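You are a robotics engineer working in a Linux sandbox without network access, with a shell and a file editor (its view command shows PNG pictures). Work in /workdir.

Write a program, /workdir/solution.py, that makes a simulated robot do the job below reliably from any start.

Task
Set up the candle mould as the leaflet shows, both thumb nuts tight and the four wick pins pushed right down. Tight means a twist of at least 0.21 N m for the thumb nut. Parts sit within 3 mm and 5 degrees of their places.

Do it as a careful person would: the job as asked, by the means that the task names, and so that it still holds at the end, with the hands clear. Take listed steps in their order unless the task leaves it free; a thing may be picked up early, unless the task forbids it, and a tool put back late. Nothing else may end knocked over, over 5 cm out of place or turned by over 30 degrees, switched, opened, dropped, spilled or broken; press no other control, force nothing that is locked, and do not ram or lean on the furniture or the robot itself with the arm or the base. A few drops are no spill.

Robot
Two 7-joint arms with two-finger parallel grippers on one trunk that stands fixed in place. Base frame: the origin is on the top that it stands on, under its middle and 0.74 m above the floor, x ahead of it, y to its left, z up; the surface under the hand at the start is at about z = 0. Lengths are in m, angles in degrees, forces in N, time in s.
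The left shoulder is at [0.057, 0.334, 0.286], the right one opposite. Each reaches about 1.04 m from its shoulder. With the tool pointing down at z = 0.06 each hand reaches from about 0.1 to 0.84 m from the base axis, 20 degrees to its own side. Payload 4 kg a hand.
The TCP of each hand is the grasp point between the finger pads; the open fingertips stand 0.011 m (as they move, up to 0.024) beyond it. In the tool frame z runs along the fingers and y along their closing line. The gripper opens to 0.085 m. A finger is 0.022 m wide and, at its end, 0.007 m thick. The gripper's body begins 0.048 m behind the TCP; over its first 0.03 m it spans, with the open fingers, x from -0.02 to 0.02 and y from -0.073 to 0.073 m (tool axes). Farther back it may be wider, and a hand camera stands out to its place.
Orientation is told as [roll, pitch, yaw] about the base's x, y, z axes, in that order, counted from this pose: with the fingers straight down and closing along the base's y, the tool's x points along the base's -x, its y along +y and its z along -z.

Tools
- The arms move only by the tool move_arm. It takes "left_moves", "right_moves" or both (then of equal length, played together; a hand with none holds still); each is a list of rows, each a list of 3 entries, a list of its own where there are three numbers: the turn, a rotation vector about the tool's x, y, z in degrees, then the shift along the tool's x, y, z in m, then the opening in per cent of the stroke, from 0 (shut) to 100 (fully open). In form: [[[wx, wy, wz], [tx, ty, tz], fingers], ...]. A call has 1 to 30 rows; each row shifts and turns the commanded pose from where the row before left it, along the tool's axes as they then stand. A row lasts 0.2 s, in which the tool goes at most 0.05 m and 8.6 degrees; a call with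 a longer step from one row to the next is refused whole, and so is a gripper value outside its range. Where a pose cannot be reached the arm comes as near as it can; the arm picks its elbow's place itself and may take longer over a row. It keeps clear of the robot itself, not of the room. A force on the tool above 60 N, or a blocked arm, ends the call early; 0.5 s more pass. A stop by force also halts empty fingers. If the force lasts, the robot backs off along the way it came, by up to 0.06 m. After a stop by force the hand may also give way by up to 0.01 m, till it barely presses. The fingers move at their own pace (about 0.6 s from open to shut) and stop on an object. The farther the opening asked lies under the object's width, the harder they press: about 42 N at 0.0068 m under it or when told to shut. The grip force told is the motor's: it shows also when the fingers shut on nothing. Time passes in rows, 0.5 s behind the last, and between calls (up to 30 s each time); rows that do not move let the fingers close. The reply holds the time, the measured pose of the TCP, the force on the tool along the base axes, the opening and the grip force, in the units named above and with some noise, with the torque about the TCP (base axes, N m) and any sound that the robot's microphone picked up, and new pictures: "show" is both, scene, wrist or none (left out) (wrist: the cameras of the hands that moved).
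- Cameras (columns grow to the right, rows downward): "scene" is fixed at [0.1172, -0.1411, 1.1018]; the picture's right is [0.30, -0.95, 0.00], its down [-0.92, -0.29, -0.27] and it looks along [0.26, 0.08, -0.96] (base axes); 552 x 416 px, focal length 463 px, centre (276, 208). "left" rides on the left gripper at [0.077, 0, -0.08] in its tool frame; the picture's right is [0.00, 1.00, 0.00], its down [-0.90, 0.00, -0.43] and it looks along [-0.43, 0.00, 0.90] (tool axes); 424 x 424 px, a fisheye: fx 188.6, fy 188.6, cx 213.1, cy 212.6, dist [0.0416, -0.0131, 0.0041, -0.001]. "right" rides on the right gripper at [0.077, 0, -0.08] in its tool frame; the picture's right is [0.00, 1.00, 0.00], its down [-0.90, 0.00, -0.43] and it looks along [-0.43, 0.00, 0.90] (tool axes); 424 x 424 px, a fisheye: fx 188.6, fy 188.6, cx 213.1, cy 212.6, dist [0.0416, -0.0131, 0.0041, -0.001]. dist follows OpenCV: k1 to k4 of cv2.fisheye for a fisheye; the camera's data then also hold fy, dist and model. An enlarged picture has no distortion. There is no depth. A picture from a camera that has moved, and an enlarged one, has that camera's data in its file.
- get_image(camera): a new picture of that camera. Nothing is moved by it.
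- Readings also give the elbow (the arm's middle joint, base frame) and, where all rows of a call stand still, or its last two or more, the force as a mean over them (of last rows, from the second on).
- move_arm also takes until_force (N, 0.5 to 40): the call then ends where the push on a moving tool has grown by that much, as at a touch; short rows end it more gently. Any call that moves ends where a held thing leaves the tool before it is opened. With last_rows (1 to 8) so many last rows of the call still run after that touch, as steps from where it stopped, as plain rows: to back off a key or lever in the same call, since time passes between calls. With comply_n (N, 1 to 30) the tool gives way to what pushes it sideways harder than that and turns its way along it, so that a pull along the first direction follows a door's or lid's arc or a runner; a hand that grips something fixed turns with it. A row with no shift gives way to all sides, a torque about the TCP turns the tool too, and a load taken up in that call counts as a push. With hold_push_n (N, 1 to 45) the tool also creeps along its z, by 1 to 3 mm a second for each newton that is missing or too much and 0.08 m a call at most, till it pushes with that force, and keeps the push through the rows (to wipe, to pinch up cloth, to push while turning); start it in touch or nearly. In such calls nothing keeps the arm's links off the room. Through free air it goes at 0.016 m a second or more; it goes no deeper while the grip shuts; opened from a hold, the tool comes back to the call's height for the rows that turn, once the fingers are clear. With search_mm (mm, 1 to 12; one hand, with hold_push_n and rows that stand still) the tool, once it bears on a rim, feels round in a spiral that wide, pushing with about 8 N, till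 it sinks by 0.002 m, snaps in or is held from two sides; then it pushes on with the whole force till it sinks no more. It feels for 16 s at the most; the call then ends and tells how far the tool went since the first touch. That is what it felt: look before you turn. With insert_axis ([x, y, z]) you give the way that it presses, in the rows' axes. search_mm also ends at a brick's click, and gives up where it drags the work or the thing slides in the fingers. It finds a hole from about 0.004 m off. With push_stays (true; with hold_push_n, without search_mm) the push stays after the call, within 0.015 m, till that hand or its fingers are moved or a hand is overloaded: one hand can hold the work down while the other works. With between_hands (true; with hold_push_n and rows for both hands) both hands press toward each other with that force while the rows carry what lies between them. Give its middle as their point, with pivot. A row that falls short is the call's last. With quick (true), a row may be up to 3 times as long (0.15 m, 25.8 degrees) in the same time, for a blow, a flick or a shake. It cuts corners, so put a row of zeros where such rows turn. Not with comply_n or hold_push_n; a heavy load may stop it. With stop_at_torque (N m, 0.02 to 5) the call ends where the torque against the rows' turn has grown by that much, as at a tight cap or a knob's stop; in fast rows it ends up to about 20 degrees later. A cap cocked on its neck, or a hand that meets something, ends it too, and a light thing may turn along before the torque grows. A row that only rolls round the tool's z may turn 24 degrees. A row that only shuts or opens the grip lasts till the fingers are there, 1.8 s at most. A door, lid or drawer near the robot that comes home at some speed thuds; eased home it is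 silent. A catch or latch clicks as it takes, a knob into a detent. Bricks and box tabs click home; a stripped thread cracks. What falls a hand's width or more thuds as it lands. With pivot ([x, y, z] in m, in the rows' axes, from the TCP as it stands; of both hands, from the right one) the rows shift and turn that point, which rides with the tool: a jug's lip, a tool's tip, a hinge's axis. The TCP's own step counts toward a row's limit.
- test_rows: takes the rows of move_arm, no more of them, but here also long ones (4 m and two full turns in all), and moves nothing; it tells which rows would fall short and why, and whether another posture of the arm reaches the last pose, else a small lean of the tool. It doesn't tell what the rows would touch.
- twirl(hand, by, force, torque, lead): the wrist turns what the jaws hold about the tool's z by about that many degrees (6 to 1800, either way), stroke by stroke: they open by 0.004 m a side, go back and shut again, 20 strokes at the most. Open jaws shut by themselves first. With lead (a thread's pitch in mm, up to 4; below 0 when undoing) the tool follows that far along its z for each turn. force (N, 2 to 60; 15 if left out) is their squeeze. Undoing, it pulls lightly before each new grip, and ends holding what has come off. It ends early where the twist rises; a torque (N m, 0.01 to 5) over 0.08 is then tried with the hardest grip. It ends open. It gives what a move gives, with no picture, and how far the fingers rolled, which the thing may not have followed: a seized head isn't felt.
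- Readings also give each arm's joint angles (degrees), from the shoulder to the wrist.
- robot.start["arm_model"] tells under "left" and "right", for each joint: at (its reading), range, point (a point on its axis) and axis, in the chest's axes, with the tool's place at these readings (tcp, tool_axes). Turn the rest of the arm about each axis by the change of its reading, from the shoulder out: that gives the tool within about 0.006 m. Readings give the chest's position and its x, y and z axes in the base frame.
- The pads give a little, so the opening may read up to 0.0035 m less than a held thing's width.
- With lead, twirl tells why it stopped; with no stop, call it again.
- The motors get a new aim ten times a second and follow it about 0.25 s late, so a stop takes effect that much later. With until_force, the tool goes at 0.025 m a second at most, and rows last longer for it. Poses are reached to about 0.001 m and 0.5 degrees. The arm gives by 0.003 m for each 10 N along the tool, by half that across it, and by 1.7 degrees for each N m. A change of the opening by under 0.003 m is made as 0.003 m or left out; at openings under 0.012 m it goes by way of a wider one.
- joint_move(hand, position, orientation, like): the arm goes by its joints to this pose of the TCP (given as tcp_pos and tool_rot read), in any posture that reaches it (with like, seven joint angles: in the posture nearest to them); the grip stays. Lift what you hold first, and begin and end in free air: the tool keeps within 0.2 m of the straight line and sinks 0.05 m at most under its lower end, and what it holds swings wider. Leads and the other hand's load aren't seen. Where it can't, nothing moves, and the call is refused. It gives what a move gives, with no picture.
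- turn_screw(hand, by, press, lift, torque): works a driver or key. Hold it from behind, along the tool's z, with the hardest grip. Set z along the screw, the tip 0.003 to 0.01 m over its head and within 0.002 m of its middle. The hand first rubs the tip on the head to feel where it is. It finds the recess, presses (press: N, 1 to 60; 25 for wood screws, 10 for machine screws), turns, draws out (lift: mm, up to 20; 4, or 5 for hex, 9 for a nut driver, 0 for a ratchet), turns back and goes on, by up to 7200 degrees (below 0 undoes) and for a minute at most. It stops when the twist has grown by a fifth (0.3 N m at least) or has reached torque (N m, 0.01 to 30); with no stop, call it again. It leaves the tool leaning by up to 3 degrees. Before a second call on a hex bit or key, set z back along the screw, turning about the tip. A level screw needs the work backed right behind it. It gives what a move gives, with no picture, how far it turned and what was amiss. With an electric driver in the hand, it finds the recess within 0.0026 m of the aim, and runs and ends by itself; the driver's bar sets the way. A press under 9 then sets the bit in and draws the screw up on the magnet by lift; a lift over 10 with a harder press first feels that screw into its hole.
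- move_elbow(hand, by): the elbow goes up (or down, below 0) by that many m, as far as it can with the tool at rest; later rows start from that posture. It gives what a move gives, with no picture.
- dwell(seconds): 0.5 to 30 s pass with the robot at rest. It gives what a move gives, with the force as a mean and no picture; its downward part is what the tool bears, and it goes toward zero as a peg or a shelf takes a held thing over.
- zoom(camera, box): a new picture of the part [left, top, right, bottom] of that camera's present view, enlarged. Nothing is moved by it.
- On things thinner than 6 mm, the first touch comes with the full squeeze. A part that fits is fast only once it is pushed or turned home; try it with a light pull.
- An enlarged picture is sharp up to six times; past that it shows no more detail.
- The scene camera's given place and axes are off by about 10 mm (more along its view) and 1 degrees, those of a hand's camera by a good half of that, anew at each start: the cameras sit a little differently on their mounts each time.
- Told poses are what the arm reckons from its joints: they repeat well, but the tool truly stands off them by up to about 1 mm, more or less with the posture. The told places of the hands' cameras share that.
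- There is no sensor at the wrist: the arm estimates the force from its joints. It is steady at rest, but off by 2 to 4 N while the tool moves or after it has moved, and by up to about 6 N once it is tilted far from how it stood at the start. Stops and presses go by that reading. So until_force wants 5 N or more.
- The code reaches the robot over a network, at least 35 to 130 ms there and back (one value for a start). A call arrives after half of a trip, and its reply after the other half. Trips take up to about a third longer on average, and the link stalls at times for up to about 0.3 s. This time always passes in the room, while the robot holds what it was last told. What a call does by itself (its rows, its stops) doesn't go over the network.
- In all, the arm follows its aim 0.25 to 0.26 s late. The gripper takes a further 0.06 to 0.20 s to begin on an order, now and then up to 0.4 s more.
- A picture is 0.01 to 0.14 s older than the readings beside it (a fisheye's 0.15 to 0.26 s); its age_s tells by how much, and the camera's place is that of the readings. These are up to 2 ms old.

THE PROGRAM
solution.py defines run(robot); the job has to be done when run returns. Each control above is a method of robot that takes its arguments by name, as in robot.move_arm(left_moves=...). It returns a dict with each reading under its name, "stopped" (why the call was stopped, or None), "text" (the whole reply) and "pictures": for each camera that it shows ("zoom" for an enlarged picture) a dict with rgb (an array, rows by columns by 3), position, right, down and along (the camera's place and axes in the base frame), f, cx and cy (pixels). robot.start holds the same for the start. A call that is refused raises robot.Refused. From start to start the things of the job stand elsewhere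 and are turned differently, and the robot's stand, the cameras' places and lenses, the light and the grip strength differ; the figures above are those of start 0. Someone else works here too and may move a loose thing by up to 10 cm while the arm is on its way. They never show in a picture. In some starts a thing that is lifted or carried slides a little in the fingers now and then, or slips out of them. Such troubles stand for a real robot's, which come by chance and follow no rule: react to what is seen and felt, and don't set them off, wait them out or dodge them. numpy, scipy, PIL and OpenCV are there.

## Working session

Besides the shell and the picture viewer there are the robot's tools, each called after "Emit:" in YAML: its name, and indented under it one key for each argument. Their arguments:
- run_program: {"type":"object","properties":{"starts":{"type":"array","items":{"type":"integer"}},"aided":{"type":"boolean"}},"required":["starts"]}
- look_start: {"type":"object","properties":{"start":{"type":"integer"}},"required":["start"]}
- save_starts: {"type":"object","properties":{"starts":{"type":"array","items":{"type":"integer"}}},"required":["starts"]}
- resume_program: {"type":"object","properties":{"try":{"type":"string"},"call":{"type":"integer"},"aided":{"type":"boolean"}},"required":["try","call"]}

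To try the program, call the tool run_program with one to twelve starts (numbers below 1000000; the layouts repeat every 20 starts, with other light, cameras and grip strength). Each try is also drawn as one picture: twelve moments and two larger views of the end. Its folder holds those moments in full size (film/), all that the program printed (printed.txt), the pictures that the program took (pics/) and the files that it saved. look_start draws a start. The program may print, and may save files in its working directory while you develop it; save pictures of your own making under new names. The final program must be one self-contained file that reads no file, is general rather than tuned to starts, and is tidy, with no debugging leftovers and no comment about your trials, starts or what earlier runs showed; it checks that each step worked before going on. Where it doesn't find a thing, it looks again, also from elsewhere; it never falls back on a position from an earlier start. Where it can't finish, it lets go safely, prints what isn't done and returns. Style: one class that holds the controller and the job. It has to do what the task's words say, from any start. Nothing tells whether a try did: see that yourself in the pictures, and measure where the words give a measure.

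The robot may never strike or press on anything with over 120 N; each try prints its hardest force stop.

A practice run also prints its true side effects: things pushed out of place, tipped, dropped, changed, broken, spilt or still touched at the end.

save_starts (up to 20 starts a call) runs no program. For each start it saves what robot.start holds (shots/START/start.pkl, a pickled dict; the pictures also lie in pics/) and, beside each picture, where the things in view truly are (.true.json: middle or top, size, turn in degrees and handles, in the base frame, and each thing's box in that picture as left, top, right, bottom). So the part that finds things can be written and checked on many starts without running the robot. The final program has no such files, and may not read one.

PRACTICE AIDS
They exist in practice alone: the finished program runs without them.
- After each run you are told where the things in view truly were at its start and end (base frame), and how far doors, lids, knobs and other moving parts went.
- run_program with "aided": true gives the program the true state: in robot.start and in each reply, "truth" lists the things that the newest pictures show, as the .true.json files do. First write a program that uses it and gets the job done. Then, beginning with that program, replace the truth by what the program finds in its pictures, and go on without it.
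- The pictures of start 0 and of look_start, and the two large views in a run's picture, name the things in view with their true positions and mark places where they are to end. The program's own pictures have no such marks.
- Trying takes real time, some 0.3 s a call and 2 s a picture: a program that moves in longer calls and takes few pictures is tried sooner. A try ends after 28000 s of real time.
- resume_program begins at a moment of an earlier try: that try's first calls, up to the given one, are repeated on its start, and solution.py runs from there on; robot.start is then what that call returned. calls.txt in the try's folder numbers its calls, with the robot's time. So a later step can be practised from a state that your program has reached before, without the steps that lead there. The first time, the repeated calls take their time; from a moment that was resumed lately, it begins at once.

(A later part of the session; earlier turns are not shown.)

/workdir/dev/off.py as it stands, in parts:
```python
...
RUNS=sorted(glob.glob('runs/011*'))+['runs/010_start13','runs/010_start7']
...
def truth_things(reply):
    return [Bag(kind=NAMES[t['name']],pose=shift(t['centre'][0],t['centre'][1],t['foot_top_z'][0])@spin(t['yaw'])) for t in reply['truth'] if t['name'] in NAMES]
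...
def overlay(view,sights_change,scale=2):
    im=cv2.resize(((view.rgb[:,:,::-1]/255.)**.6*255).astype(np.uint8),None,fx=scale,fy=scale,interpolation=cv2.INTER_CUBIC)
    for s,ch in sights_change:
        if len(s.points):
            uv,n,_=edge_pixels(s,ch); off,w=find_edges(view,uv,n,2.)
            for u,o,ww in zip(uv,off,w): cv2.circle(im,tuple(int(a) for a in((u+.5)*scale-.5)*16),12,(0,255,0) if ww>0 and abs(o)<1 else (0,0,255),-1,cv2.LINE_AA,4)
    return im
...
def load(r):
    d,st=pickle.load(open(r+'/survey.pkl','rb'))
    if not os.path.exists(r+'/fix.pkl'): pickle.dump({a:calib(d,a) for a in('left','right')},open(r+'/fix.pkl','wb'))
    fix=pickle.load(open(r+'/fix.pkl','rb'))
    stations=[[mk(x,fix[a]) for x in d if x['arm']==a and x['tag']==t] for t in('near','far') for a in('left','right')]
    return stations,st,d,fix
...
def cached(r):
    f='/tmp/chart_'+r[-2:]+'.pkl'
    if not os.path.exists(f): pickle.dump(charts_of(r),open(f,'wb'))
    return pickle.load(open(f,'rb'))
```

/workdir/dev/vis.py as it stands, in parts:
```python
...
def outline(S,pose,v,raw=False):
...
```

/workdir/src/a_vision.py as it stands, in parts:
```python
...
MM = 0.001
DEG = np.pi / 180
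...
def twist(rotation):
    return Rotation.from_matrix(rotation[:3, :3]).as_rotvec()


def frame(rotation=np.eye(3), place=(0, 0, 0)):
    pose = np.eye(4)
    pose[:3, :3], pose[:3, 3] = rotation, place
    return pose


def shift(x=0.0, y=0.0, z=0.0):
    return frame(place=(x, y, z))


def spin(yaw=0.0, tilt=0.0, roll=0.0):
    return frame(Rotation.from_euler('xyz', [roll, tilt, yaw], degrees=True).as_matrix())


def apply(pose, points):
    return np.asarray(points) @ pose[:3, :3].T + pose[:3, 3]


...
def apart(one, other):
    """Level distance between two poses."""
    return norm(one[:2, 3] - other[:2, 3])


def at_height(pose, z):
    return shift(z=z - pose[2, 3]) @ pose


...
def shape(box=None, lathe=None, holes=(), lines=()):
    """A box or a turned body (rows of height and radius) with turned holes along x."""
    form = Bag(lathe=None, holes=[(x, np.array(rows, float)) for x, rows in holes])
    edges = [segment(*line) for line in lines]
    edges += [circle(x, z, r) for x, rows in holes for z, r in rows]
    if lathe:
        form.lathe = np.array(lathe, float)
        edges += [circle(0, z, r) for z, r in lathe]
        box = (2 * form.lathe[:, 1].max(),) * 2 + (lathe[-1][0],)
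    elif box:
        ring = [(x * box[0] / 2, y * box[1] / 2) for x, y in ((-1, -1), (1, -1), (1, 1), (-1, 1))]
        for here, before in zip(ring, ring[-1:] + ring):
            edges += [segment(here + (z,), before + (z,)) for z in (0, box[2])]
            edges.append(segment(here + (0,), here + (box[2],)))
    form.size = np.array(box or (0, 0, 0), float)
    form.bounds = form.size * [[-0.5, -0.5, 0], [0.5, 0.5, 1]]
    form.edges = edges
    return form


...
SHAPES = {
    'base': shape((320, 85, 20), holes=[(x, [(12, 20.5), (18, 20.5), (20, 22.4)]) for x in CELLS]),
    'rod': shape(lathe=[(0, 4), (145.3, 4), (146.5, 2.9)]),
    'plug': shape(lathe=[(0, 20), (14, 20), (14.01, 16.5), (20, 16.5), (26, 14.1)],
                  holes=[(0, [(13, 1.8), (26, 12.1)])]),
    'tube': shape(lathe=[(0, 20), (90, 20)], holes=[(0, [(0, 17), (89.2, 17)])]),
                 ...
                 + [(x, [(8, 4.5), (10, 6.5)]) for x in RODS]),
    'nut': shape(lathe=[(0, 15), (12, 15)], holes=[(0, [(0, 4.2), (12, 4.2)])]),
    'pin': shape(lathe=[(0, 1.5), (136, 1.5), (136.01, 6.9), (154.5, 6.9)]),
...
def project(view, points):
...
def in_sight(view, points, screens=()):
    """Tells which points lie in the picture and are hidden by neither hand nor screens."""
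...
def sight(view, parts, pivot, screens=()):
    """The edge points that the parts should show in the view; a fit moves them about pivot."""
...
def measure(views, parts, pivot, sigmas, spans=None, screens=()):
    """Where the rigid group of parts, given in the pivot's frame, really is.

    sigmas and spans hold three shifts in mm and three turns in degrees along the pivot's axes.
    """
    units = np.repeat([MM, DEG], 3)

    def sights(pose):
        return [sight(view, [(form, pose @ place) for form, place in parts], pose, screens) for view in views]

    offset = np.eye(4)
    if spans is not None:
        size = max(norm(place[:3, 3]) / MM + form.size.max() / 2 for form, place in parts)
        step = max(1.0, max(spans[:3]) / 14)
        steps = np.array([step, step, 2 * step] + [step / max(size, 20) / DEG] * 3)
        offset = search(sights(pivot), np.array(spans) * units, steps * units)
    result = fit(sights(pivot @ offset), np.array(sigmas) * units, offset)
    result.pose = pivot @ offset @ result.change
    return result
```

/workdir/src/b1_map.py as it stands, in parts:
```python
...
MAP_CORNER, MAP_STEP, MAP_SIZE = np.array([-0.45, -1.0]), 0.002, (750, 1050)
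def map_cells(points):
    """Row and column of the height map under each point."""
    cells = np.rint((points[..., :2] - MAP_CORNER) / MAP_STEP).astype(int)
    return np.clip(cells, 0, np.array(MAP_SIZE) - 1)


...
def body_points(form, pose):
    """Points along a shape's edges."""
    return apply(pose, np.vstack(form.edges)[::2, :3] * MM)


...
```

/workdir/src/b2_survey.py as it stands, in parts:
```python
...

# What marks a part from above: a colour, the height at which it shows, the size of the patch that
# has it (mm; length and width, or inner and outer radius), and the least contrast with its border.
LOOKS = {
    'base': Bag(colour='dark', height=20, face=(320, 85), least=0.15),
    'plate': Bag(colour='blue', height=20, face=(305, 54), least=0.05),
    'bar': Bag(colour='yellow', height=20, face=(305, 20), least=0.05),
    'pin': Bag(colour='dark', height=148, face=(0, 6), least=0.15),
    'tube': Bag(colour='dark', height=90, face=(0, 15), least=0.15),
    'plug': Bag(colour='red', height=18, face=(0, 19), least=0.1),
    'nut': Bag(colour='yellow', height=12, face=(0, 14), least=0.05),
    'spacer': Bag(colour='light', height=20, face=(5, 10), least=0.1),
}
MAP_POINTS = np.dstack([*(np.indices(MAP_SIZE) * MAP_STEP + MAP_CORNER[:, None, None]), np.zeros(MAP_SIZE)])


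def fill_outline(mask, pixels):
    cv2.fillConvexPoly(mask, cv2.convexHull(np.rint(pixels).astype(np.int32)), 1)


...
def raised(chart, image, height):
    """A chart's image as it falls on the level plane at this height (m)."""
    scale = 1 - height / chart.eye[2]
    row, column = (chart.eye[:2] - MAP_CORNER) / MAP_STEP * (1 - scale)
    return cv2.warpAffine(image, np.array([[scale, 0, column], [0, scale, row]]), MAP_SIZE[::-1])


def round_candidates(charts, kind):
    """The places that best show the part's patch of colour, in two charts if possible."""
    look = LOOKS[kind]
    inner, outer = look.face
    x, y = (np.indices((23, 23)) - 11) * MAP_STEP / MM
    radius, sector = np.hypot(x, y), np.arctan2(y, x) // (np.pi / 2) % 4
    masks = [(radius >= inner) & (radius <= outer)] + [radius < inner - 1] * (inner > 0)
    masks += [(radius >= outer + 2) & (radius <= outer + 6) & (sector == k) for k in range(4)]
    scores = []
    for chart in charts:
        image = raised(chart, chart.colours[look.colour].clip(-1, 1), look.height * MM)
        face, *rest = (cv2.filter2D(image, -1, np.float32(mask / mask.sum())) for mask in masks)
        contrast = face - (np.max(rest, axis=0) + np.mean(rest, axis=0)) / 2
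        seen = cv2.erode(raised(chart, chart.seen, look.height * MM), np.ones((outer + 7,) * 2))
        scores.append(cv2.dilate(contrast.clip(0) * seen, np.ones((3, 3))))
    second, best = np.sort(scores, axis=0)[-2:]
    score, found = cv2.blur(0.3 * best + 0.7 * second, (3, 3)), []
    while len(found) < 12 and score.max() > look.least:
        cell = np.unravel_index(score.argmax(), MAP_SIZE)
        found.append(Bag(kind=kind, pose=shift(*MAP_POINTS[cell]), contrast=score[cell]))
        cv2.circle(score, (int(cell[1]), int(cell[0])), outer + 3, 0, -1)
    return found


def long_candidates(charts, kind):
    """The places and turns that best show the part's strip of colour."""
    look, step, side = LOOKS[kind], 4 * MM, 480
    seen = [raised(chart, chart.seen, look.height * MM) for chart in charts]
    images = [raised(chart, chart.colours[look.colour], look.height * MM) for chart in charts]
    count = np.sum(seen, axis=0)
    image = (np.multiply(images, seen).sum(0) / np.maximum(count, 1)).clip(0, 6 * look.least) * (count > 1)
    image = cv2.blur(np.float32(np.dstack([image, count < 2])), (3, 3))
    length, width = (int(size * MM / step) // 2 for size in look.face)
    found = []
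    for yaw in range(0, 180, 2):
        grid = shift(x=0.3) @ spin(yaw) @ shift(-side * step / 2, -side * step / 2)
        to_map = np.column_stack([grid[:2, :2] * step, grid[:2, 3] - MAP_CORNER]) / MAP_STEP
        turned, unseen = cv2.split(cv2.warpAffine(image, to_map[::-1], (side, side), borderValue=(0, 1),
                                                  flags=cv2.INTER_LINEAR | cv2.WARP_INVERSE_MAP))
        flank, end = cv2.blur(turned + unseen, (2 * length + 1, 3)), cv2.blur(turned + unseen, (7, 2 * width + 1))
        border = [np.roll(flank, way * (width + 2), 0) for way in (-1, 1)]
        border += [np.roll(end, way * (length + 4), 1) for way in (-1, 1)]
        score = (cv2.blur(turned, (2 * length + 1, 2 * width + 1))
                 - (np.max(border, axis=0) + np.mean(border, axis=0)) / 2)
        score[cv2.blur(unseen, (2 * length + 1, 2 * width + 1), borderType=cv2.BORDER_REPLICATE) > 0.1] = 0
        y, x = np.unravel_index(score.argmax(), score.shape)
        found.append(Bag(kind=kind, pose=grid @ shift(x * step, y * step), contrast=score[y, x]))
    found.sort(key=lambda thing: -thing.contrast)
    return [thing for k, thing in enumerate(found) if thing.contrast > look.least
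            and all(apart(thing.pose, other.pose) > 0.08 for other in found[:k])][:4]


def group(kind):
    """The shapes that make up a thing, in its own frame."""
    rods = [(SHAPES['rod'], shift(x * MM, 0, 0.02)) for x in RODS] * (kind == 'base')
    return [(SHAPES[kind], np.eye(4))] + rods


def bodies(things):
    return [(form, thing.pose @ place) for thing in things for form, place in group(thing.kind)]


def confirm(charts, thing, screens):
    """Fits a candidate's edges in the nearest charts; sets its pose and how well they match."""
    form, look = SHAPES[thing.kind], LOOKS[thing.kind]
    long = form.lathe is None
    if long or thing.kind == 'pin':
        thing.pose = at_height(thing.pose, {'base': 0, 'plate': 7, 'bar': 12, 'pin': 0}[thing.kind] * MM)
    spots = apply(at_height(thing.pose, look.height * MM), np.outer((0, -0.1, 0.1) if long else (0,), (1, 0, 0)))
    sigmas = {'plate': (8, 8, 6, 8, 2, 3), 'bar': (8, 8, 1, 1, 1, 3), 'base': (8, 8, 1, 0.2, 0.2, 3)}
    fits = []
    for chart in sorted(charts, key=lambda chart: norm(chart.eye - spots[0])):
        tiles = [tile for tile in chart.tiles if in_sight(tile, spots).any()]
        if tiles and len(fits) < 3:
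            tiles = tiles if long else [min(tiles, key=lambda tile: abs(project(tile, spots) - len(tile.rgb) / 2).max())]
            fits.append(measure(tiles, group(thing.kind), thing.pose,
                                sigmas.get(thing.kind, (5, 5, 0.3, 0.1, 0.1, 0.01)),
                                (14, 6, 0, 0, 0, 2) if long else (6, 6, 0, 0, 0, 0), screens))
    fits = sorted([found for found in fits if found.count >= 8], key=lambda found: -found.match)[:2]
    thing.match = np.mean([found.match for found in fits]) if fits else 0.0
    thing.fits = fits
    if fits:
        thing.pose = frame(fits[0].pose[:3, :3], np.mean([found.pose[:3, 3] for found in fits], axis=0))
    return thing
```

View /workdir/v/a.png

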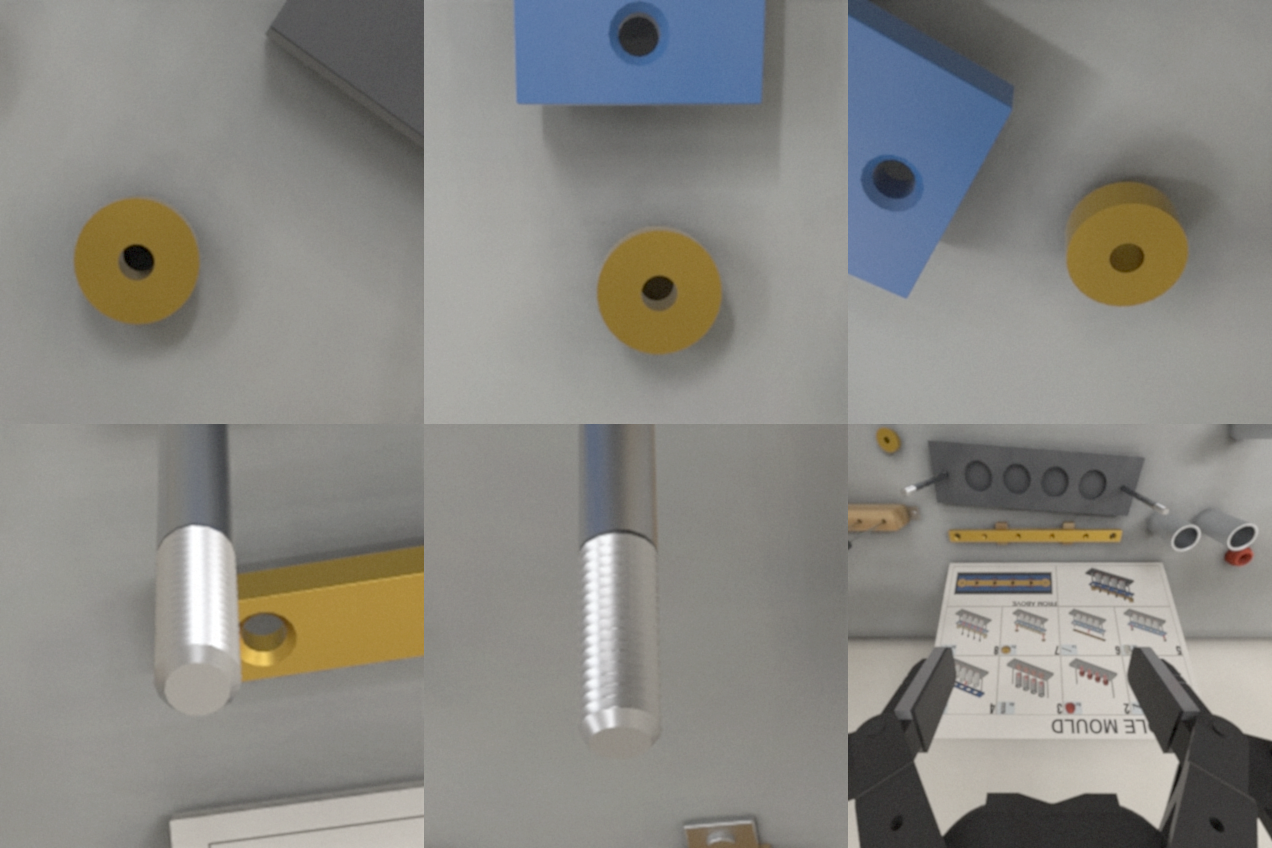

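```bash
cd /workdir && grep -l "thumb nut" -r runs shots start0 2>/dev/null | head; python - <<'E'
import glob,json,pickle
for f in glob.glob('runs/*/pics/*.true.json')+glob.glob('shots/*/pics/*.true.json'):
    for t in json.load(open(f))['things']:
        if 'nut' in t['name']: print(f,t); break
st=pickle.load(open('runs/011_start34/survey.pkl','rb'))[1]
print([t for t in st['truth'] if t['name'] in('wick pin','spacer')][::4])
E
```

```text
runs/010_start13/solution.py
runs/011_start21/solution.py
runs/010_start7/solution.py
runs/011_start37/solution.py
runs/011_start20/solution.py
runs/010_start19/solution.py
runs/011_start35/solution.py
runs/011_start34/solution.py
runs/010_start9/solution.py
runs/011_start39/solution.py
[{'name': 'wick pin', 'centre': [0.441, -0.292, 0.084], 'size': [0.014, 0.014, 0.155], 'yaw': -90.0, 'tilt': 1, 'foot_top_z': [0.006, 0.161]}, {'name': 'spacer', 'centre': [0.447, -0.495, 0.01], 'size': [0.02, 0.02, 0.02], 'yaw': -56.0, 'tilt': 0, 'foot_top_z': [0.0, 0.02]}]
```

```bash
cd /workdir && python - <<'E'
s=open('src/b2_survey.py').read()
a=s.index("# What marks a part"); b=s.index("MAP_POINTS =")
s=s[:a]+'''# What marks a part from above: a colour, the height at which it shows, the size of the patch that
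# has it (length and width, or inner and outer radius) and the height of its foot, all in mm; then
# the patch's full contrast with its border.
LOOKS = {
    'base': Bag(colour='dark', height=20, face=(320, 85), foot=0, full=0.3),
    'plate': Bag(colour='blue', height=20, face=(305, 54), foot=7, full=0.14),
    'bar': Bag(colour='yellow', height=20, face=(305, 20), foot=12, full=0.14),
    'pin': Bag(colour='dark', height=154, face=(0, 6), foot=6, full=0.45),
    'tube': Bag(colour='dark', height=90, face=(0, 15), foot=0, full=0.9),
    'plug': Bag(colour='red', height=18, face=(0, 19), foot=0, full=0.18),
    'nut': Bag(colour='yellow', height=15, face=(0, 14), foot=0, full=0.14),
    'spacer': Bag(colour='light', height=20, face=(5, 10), foot=0, full=0.4),
}
'''+s[b:]
s=s.replace("score.max() > look.least:","score.max() > look.full / 3:").replace("clip(0, 6 * look.least)","clip(0, 3 * look.full)").replace("thing.contrast > look.least","thing.contrast > look.full / 3")
a=s.index("def confirm(")
s=s[:a]+'''def confirm(charts, thing, parts, screens):
    """Fits a candidate's edges in the nearest charts; sets its pose and the evidence for it."""
    look, long = LOOKS[thing.kind], SHAPES[thing.kind].lathe is None
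    thing.pose = at_height(thing.pose, look.foot * MM)
    spots = apply(at_height(thing.pose, look.height * MM), np.outer((0, -0.1, 0.1) if long else (0,), (1, 0, 0)))
    sigmas = {'plate': (8, 8, 6, 8, 2, 3), 'bar': (8, 8, 1, 1, 1, 3), 'base': (8, 8, 1, 0.2, 0.2, 3)}
    fits = []
    for chart in sorted(charts, key=lambda chart: norm(chart.eye - spots[0])):
        tiles = [tile for tile in chart.tiles if in_sight(tile, spots).any()]
        if tiles and len(fits) < 3:
            tiles.sort(key=lambda tile: abs(project(tile, spots) - len(tile.rgb) / 2).max())
            fits.append(measure(tiles[:3 if long else 1], parts, thing.pose,
                                sigmas.get(thing.kind, (5, 5, 0.3, 0.1, 0.1, 0.01)),
                                (24, 12, 0, 0, 0, 4) if long else (6, 6, 0, 0, 0, 0), screens))
    fits = sorted([found for found in fits if found.count >= 8], key=lambda found: -found.match)[:2]
    fits = [found for found in fits if apart(found.pose, fits[0].pose) < 0.007]
    if fits:
        thing.pose = frame(fits[0].pose[:3, :3], np.mean([found.pose[:3, 3] for found in fits], axis=0))
    thing.match = np.mean([found.match for found in fits]) if fits else 0.0 if long else 0.5
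    thing.evidence = min(1, thing.contrast / look.full) + thing.match
    return thing


def overlaps(thing, other):
    """Tells whether the thing's middle lies within the other one's outline."""
    place = apply(inv(other.pose), thing.pose[:3, 3])[:2] / MM
    return bool((abs(place) < SHAPES[other.kind].size[:2] / 2 + 4).all())


def find_things(charts, kind, count, known, ruled_out):
    """Up to count things of this kind, apart from the known ones and the places ruled out."""
    candidates = (long_candidates if SHAPES[kind].lathe is None else round_candidates)(charts, kind)
    candidates = [confirm(charts, thing, group(kind), bodies(known)) for thing in candidates
                  if not any(overlaps(thing, other) for other in known + ruled_out)]
    if kind == 'pin':
        for thing in candidates:
            thing.evidence -= 0.2 * all(abs(apart(thing.pose, other.pose) - 0.039) > 0.006 for other in candidates)
    found = []
    for thing in sorted(candidates, key=lambda thing: -thing.evidence):
        if thing.evidence > (1.7 if kind == 'nut' else 1.2) and not any(overlaps(thing, other) for other in found):
            found.append(thing)
    return found[:count]


LEAFLET = shape(lines=[((0, -211, 0), (0, 211, 0)), ((145, -211, 268), (145, 211, 268))]
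                + [((0, y, 0), (145, y, 268)) for y in (-211, 211)])


def find_leaflet(charts, pins):
    """The middle of the leaflet's lower edge, with x toward the wall. It stands left of the pin rack."""
    places = np.array([pin.pose[:2, 3] for pin in pins])
    across = np.linalg.svd(places - places.mean(0))[2][1]
    across *= np.sign(across[0])
    pose = shift(*places.mean(0)) @ spin(np.arctan2(across[1], across[0]) / DEG) @ shift(0.09, 0.34)
    parts, sigmas = [(LEAFLET, np.eye(4))], (30, 30, 0.1, 0.01, 0.01, 3)
    for spans in ((60, 60, 0, 0, 0, 4), (14, 14, 0, 0, 0, 1)):
        pose = measure([chart.whole for chart in charts], parts, pose, sigmas, spans).pose
    return measure([tile for chart in charts for tile in chart.tiles], parts, pose, sigmas)


def clutter_heights(charts, outlines):
    """Heights of everything that all charts show as not being bare table, but for the outlined bodies."""
    masks = []
    for chart in charts:
        known = np.zeros(MAP_SIZE, np.uint8)
        for points in outlines:
            drop = chart.eye[2] / np.maximum(chart.eye[2] - points[:, 2:], 0.05)
            fill_outline(known, ((chart.eye + (points - chart.eye) * drop)[:, 1::-1] - MAP_CORNER[::-1]) / MAP_STEP)
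        open_view = (cv2.dilate(known, np.ones((7, 7))) == 0) & (cv2.erode(chart.seen, np.ones((7, 7))) > 0)
        light = cv2.blur(chart.colours['light'], (3, 3))
        busy = cv2.morphologyEx(light, cv2.MORPH_GRADIENT, np.ones((3, 3))) > 0.14
        for colour in ('red', 'yellow', 'blue'):
            busy |= cv2.blur(chart.colours[colour], (3, 3)) > 0.07
        busy = cv2.morphologyEx(np.uint8(busy & open_view), cv2.MORPH_CLOSE, np.ones((13, 13)))
        busy = cv2.dilate(busy, np.ones((3, 3)))
        masks.append(np.uint8(busy + 64 * (open_view & (busy == 0))))
    heights, below = np.zeros(MAP_SIZE, np.float32), np.ones(MAP_SIZE, np.uint8)
    for height in np.arange(0.004, 0.29, 0.008):
        votes = np.array([raised(chart, mask, height) for chart, mask in zip(charts, masks)])
        below = cv2.dilate(below, np.ones((7, 7))) & (votes.max(0) == 1) & (votes.sum(0) > 1)
        heights[below > 0] = height + 0.004
    return heights
'''
open('src/b2_survey.py','w').write(s)
s=open('src/a_vision.py').read()
s=s.replace("'nut': shape(lathe=[(0, 15), (12, 15)], holes=[(0, [(0, 4.2), (12, 4.2)])]),","'nut': shape(lathe=[(0, 8), (4, 8), (4.01, 15), (16, 15)], holes=[(0, [(4, 4.2), (16, 4.2)])]),")
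open('src/a_vision.py','w').write(s)
E
cat > dev/t9.py <<'E'
exec(open('dev/off.py').read())
N=dict(base=1,plate=1,bar=1,pin=4,tube=4,plug=4,nut=2,spacer=2)
for r in RUNS[int(sys.argv[1])::2]:
    C,st=cached(r); T=truth_things(st); t1=time.time(); out='== '+r[-2:]; known=[]
    for kind in LOOKS:
        c=find_things(C,kind,9,known,[]); known+=c[:N[kind]]
        def mark(x):
            e=min([apart(x.pose,t.pose) for t in T if t.kind==kind]+[1])
            return f"{x.evidence*100:.0f}"+(f"*{e*1000:.0f}" if e<.015 else '')
        out+=' '.join(['',kind[:3]]+[mark(x) for x in c])+' |'
    L=find_leaflet(C,[t for t in known if t.kind=='pin']); bar=[t for t in T if t.kind=='bar'][0]
    print(out,(L.pose[:2,3]-bar.pose[:2,3])*1000,round(twist(L.pose)[2]/DEG,1),round(L.match,2),f'{time.time()-t1:.0f}s')
    pickle.dump((known,L.pose),open('/tmp/found_'+r[-2:]+'.pkl','wb'))
E
export OMP_NUM_THREADS=1; (python dev/t9.py 0 > /tmp/o0 & python dev/t9.py 1 > /tmp/o1; wait); cat /tmp/o0 /tmp/o1
```

```text
== 20 bas 176*1 | pla 185*1 | bar 181*2 | pin 172*1 158*1 156*1 137*1 | tub 190*0 186*2 171*1 164*1 | plu 179*1 177*2 175*3 157*2 | nut 193 181 | spa 182 168*0 | [75.92 25.91] -0.4 0.35 21s
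== 24 bas 173*1 | pla 188*1 | bar 181*1 | pin 164*3 156*3 148*1 139*2 | tub 187*1 187*1 181*1 178*1 | plu 183*4 183*1 180*2 167*0 | nut 197 188 | spa 183 158*2 | [ 33.15 -37.31] 1.4 0.56 21s
== 34 bas 181*3 | pla 193*4 | bar 185*2 | pin 173*3 161*2 156*4 149*2 | tub 185*3 183*1 182*3 164*5 | plu 178*3 166*1 164*4 150*2 | nut 197 184 | spa 175 155*3 | [59.01 40.87] 0.1 0.76 20s
== 36 bas 188*1 | pla 194*2 | bar 186*1 | pin 180*0 177*1 175*0 167*1 128 125 | tub 182*1 181*1 177*1 | plu 180*1 175*0 160*1 146*1 | nut 197 190 | spa 181*2 174 | [ 72.63 -36.43] 2.6 0.64 20s
== 38 bas 190*1 | pla 195*5 | bar 185*1 | pin 183*1 183*1 177*1 176*3 127 | tub 184*3 181*2 178*2 176*1 | plu 181*1 176*0 150*2 | nut 200 196 | spa 192 133*1 | [59.21 -8.34] 0.5 0.63 20s
== 13 bas 132*3 | pla 188*0 | bar 185*1 | pin 181*1 180*1 174*2 167*1 | tub 188*1 186*2 176*1 176*1 | plu 177*1 175*1 169*3 147*1 | nut 190 184 | spa 191 187*1 | [43.17 58.73] 1.5 0.71 21s
== 21 bas 180*1 124 | pla 193*2 | bar 185*2 | pin 174*1 171*1 170*1 158*1 123 | tub 188*1 186*1 179*2 178*2 | plu 186*1 183*1 183*1 180*1 | nut 195 191 | spa 171*1 169 | [36.8  18.33] 0.0 0.74 21s
== 29 bas 185*2 | pla | bar 185*0 | pin 185*2 179*0 174*1 137*2 | tub 185*1 182*2 179*0 172*2 | plu 181*1 165*1 161*1 150*3 | nut 200 186 | spa 200 173*2 | [ 56.46 -10.59] 2.5 0.58 22s
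== 35 bas 128*4 | pla 184*2 | bar 185*0 | pin 186*1 185*2 183*1 180*1 | tub 182*1 179*1 171*0 164*1 | plu 183*1 164*2 150*3 150*1 | nut 200 194 | spa 149 134*1 | [46.53 25.44] 5.3 0.71 22s
== 37 bas 184*1 | pla 197*2 | bar 184*1 | pin 171*1 162*0 159*1 155*0 | tub 185*0 182*0 182*1 156*1 | plu 186*0 181*1 178*1 177*1 | nut 200 197 | spa 176*1 175 | [ 34.58 -21.6 ] 0.3 0.71 18s
== 39 bas 170*1 146 | pla 191*2 | bar 185*1 | pin 179*2 168*3 162 149*14 135*12 130*4 125*4 | tub 186*2 182*2 182*1 173*2 | plu 186*2 182*2 167*1 140*4 | nut 194 188 | spa 187*1 185 | [40.39 31.98] 41.9 0.23 22s
== t7 bas 178*2 | pla 189*2 | bar 179*1 | pin 168*2 166*2 147*2 143*3 129 | tub 186*1 184*2 181*1 174*2 | plu 186*3 173*3 167*3 148*4 | nut 197 196 | spa 179 175*1 | [71.06 19.41] -1.5 0.59 21s
```

```bash
cd /workdir && cat > dev/t12.py <<'E'
exec(open('dev/off.py').read())
ims=[]
C,st=cached('runs/011_start36'); known,L=pickle.load(open('/tmp/found_36.pkl','rb'))
for P in (L,shift(.535,.09)):
    row=[]
    for c in C[:3]:
        s=sight(c.whole,[(LEAFLET,P)],P); row.append(overlay(c.whole,[(s,np.eye(4))],1.0))
    ims.append(np.hstack(row))
C,st=cached('runs/010_start13'); known,L=pickle.load(open('/tmp/found_13.pkl','rb')); b=known[0]
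print(twist(b.pose)/DEG,b.pose[:3,3]*1000,[(t['yaw'],t['centre']) for t in st['truth'] if 'base' in t['name']],[twist(c.pose)[2]/DEG for c in long_candidates(C,'base')])
ims.append(np.hstack([overlay(t,[(sight(t,bodies([b]),b.pose),np.eye(4))],1) for t in (C[0].tiles[3],C[0].tiles[4],C[1].tiles[5])]))
cv2.imwrite('v/a.png',np.vstack([i[70:] for i in ims]))
E
python dev/t12.py
```

```text
[-0.03  0.04 86.07] [394.7   76.59  -0.07] [(-92.0, [0.392, 0.076, 0.083])] [np.float64(80.00000000000001), np.float64(121.99999999999999), np.float64(9.999999999999998), np.float64(43.999999999999986)]
```

View /workdir/v/a.png

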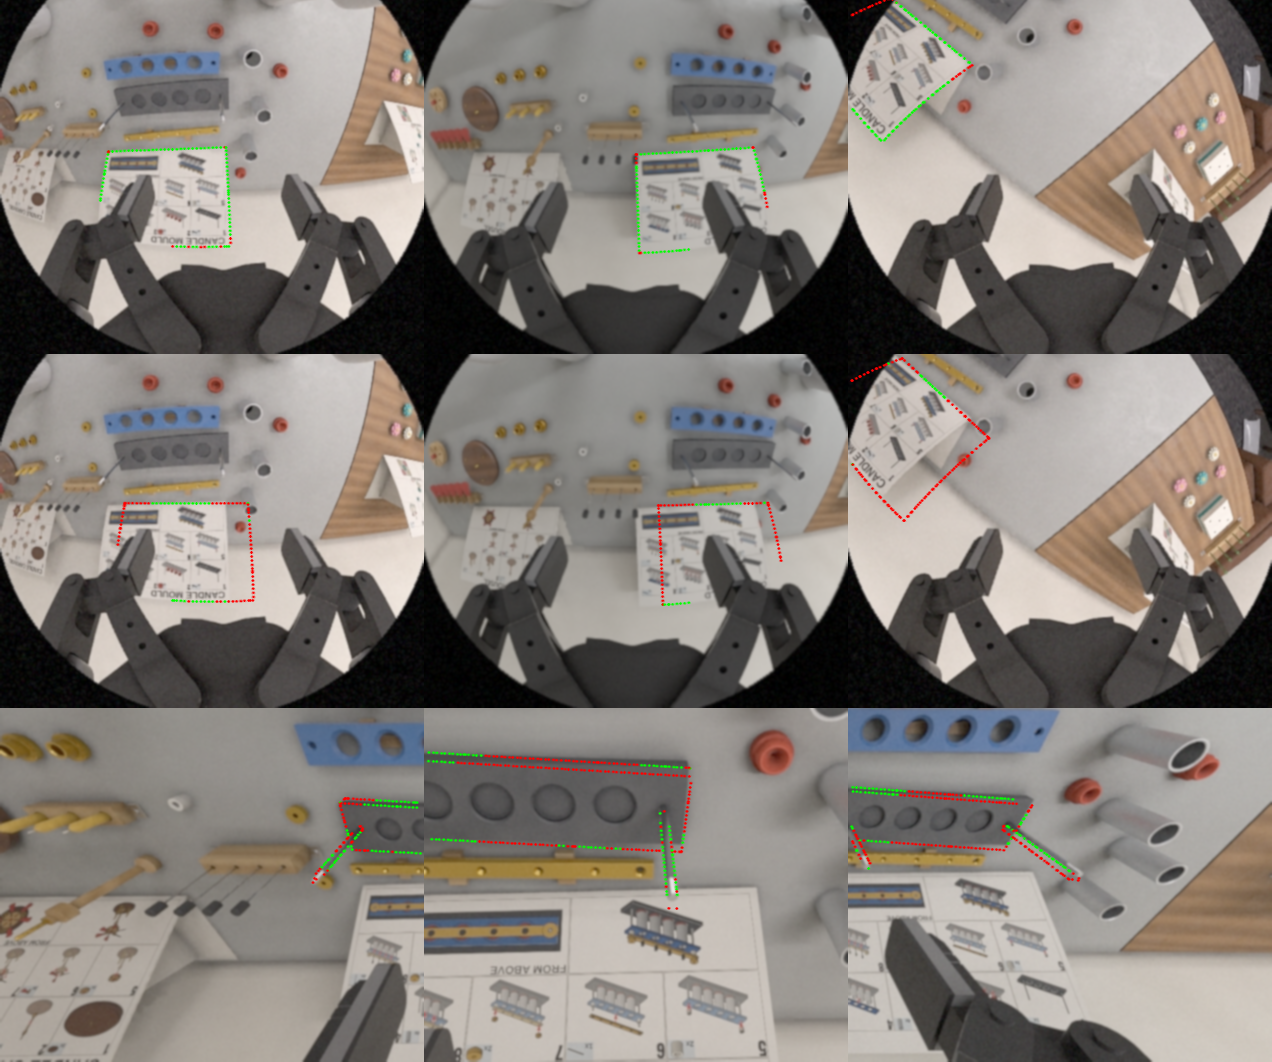

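```bash
cd /workdir
python - <<'E'
s=open('src/b2_survey.py').read()
s=s.replace("""            fits.append(measure(tiles[:3 if long else 1], parts, thing.pose,
                                sigmas.get(thing.kind, (5, 5, 0.3, 0.1, 0.1, 0.01)),
                                (24, 12, 0, 0, 0, 4) if long else (6, 6, 0, 0, 0, 0), screens))
""","""            found = thing
            for spans in ((28, 14, 0, 0, 0, 10), (5, 4, 0, 0, 0, 1.5)) if long else ((6, 6, 0, 0, 0, 0),):
                found = measure(tiles[:3 if long else 1], parts, found.pose, sigmas, spans, screens)
            fits.append(found)
""").replace("""    sigmas = {'plate': (8, 8, 6, 8, 2, 3), 'bar': (8, 8, 1, 1, 1, 3), 'base': (8, 8, 1, 0.2, 0.2, 3)}
""","""    sigmas = {'plate': (8, 8, 6, 8, 2, 5), 'bar': (8, 8, 2, 1, 1, 5),
              'base': (8, 8, 1, 0.2, 0.2, 5)}.get(thing.kind, (5, 5, 0.3, 0.1, 0.1, 0.01))
""").replace("for other in found[:k])][:4]","for other in found[:k])][:3]")
a=s.index("LEAFLET = "); b=s.index("def clutter_heights")
s=s[:a]+'''LEAFLET = shape(lines=[((0, -211, 0), (0, 211, 0)), ((145, -211, 268), (145, 211, 268))]
                + [((0, y, 0), (145, y, 268)) for y in (-211, 211)])
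WALL = shape(lines=[((0, -900, 0), (0, 700, 0))])


def find_furniture(charts, pins):
    """The lower edges of the leaflet, which stands beside the pin rack, and of the wall behind it."""
    places = np.array([pin.pose[:2, 3] for pin in pins])
    across = np.linalg.svd(places - places.mean(0))[2][1]
    across *= np.sign(across[0])
    leaflet = shift(*places.mean(0)) @ spin(np.arctan2(across[1], across[0]) / DEG) @ shift(0.09, 0.3)
    views = [chart.whole for chart in charts]
    for spans in ((70, 90, 0, 0, 0, 10), (20, 20, 0, 0, 0, 2)):
        leaflet = measure(views, [(LEAFLET, np.eye(4))], leaflet, (30, 30, 0.1, 0.01, 0.01, 3), spans).pose
    wall = leaflet @ shift(x=0.21)
    for spans in ((60, 0, 0, 0, 0, 8), (14, 0, 0, 0, 0, 1)):
        wall = measure(views, [(WALL, np.eye(4))], wall, (30, 0.1, 0.1, 0.01, 0.01, 3), spans).pose
    return leaflet, wall


'''+s[b:]
open('src/b2_survey.py','w').write(s)
s=open('src/a_vision.py').read()
s=s.replace("""    form.bounds = form.size * [[-0.5, -0.5, 0], [0.5, 0.5, 1]]
    form.edges = edges
""","""    form.bounds = form.size * [[-0.5, -0.5, 0], [0.5, 0.5, 1]]
    form.edges, form.reach = edges, norm(np.vstack(edges)[:, :3], axis=1).max()
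""").replace("size = max(norm(place[:3, 3]) / MM + form.size.max() / 2 for form, place in parts)","size = max(max(norm(place[:3, 3]) / MM, form.reach) for form, place in parts)")
open('src/a_vision.py','w').write(s)
s=open('dev/t9.py').read()
a=s.index("    L=find_leaflet")
s=s[:a]+'''    L,W=find_furniture(C,[t for t in known if t.kind=='pin']); bar=[t for t in T if t.kind=='bar'][0]
    m=measure([c.whole for c in C],[(LEAFLET,np.eye(4))],L,(1,1,.1,.01,.01,.1)).match
    print(out[:24],(L[:2,3]-bar.pose[:2,3])*1000,round(twist(L)[2]/DEG,1),round(m,2),'wall',round(apply(inv(W),bar.pose[:3,3])[0]*1000),round(twist(W)[2]/DEG,1),f'{time.time()-t1:.0f}s')
    pickle.dump((known,L,W),open('/tmp/found_'+r[-2:]+'.pkl','wb'))
'''
open('dev/t9.py','w').write(s)
E
export OMP_NUM_THREADS=1; (python dev/t9.py 0 > /tmp/o0 & python dev/t9.py 1 > /tmp/o1; wait); cat /tmp/o0 /tmp/o1
cat > dev/t13.py <<'E'
exec(open('dev/off.py').read())
ims=[]
for r in sys.argv[1:]:
    C,st=cached([x for x in RUNS if x.endswith(r)][0]); known,L,W=pickle.load(open('/tmp/found_'+r+'.pkl','rb'))
    t=time.time(); H=clutter_heights(C,[body_points(f,p) for f,p in bodies(known)+[(LEAFLET,L)]]); print(time.time()-t)
    im=cv2.applyColorMap((H*900).clip(0,255).astype(np.uint8),cv2.COLORMAP_JET); im[H==0]=60
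    for f,p in bodies(known)+[(LEAFLET,L),(WALL,W)]:
        cv2.polylines(im,[cv2.convexHull(map_cells(body_points(f,p))[:,::-1].astype(np.int32))],True,(255,255,255))
    ims.append(cv2.resize(im[640:180:-1,940:80:-1],None,fx=.8,fy=.8,interpolation=cv2.INTER_AREA))
cv2.imwrite('v/a.png',np.vstack([np.hstack(ims[k:k+2]) for k in range(0,len(ims),2)]))
E
python dev/t13.py 34 37 35 39
```

```text
== 20 bas 181*1 | pla 18 [ 75.23 -64.11] -0.3 0.87 wall -296 -0.8 21s
== 24 bas 163*3 | pla 18 [ 32.55 -37.06] 1.1 0.82 wall -295 -0.3 21s
== 34 bas 180*3 | pla 19 [58.48 40.86] 0.2 0.81 wall -283 0.1 22s
== 36 bas 188*1 | pla 19 [ 72.58 -36.76] 2.5 0.84 wall -298 0.1 24s
== 38 bas 189*3 | pla 19 [58.8  -8.61] 0.3 0.81 wall -286 0.1 21s
== 13 bas 173*0 | pla 18 [42.79 59.3 ] 1.3 0.85 wall -293 0.2 19s
== 21 bas 181*1 140 | pl [36.02 18.3 ] -0.1 0.88 wall -281 1.2 22s
== 29 bas 187*2 | pla |  [ 56.16 -11.39] 3.3 0.82 wall -290 -0.7 22s
== 35 bas 173*1 | pla 18 [46.53 24.88] 5.3 0.82 wall -286 -0.1 22s
== 37 bas 187*1 | pla 19 [ 34.04 -21.88] 0.1 0.88 wall -287 0.1 21s
== 39 bas 190*2 148 | pl [73.7  -6.11] 41.2 0.89 wall -291 45.6 22s
== t7 bas 180*2 | pla 19 [70.97 18.69] -1.6 0.85 wall -289 -0.1 19s
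0.9596362113952637
0.8086409568786621
0.8618888854980469
0.8105878829956055
```

View /workdir/v/a.png

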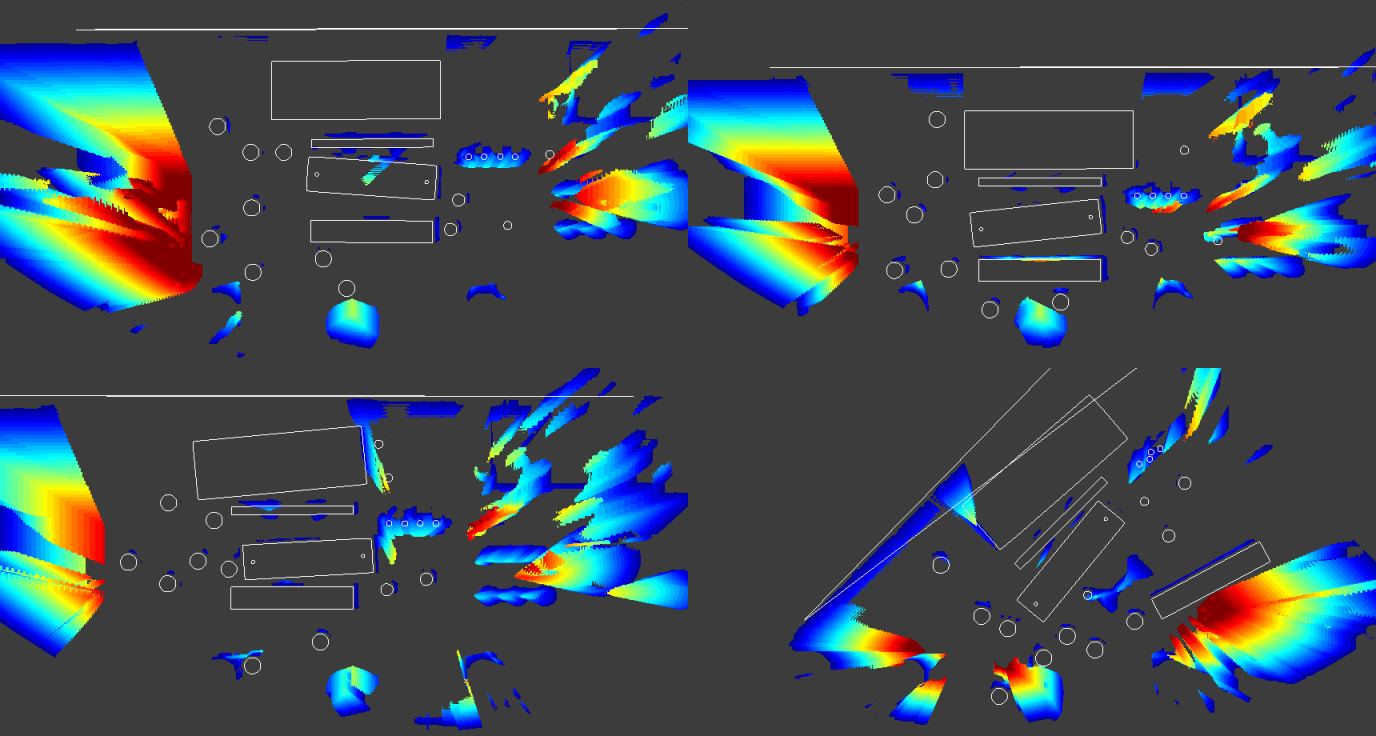

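```bash
cd /workdir && python - <<'E'
s=open('src/b2_survey.py').read()
a=s.index("    heights, below = np.zeros(MAP_SIZE")
s=s[:a]+'''    heights, standing = np.zeros(MAP_SIZE, np.float32), None
    for height in np.arange(0.004, 0.29, 0.008):
        votes = np.array([raised(chart, mask, height) for chart, mask in zip(charts, masks)])
        if standing is None:
            ground = np.uint8((votes.max(0) == 1) & (votes.sum(0) > 1))
            standing = cv2.morphologyEx(ground, cv2.MORPH_OPEN, np.ones((5, 5))) > 0
        standing &= cv2.dilate(np.uint8(votes.max(0) == 1), np.ones((3, 3))) > 0
        heights[standing] = height + 0.004
    return heights
'''
open('src/b2_survey.py','w').write(s)
E
python dev/t13.py 34 37 35 39 36 38 >/dev/null
```

```text
(no output)
```

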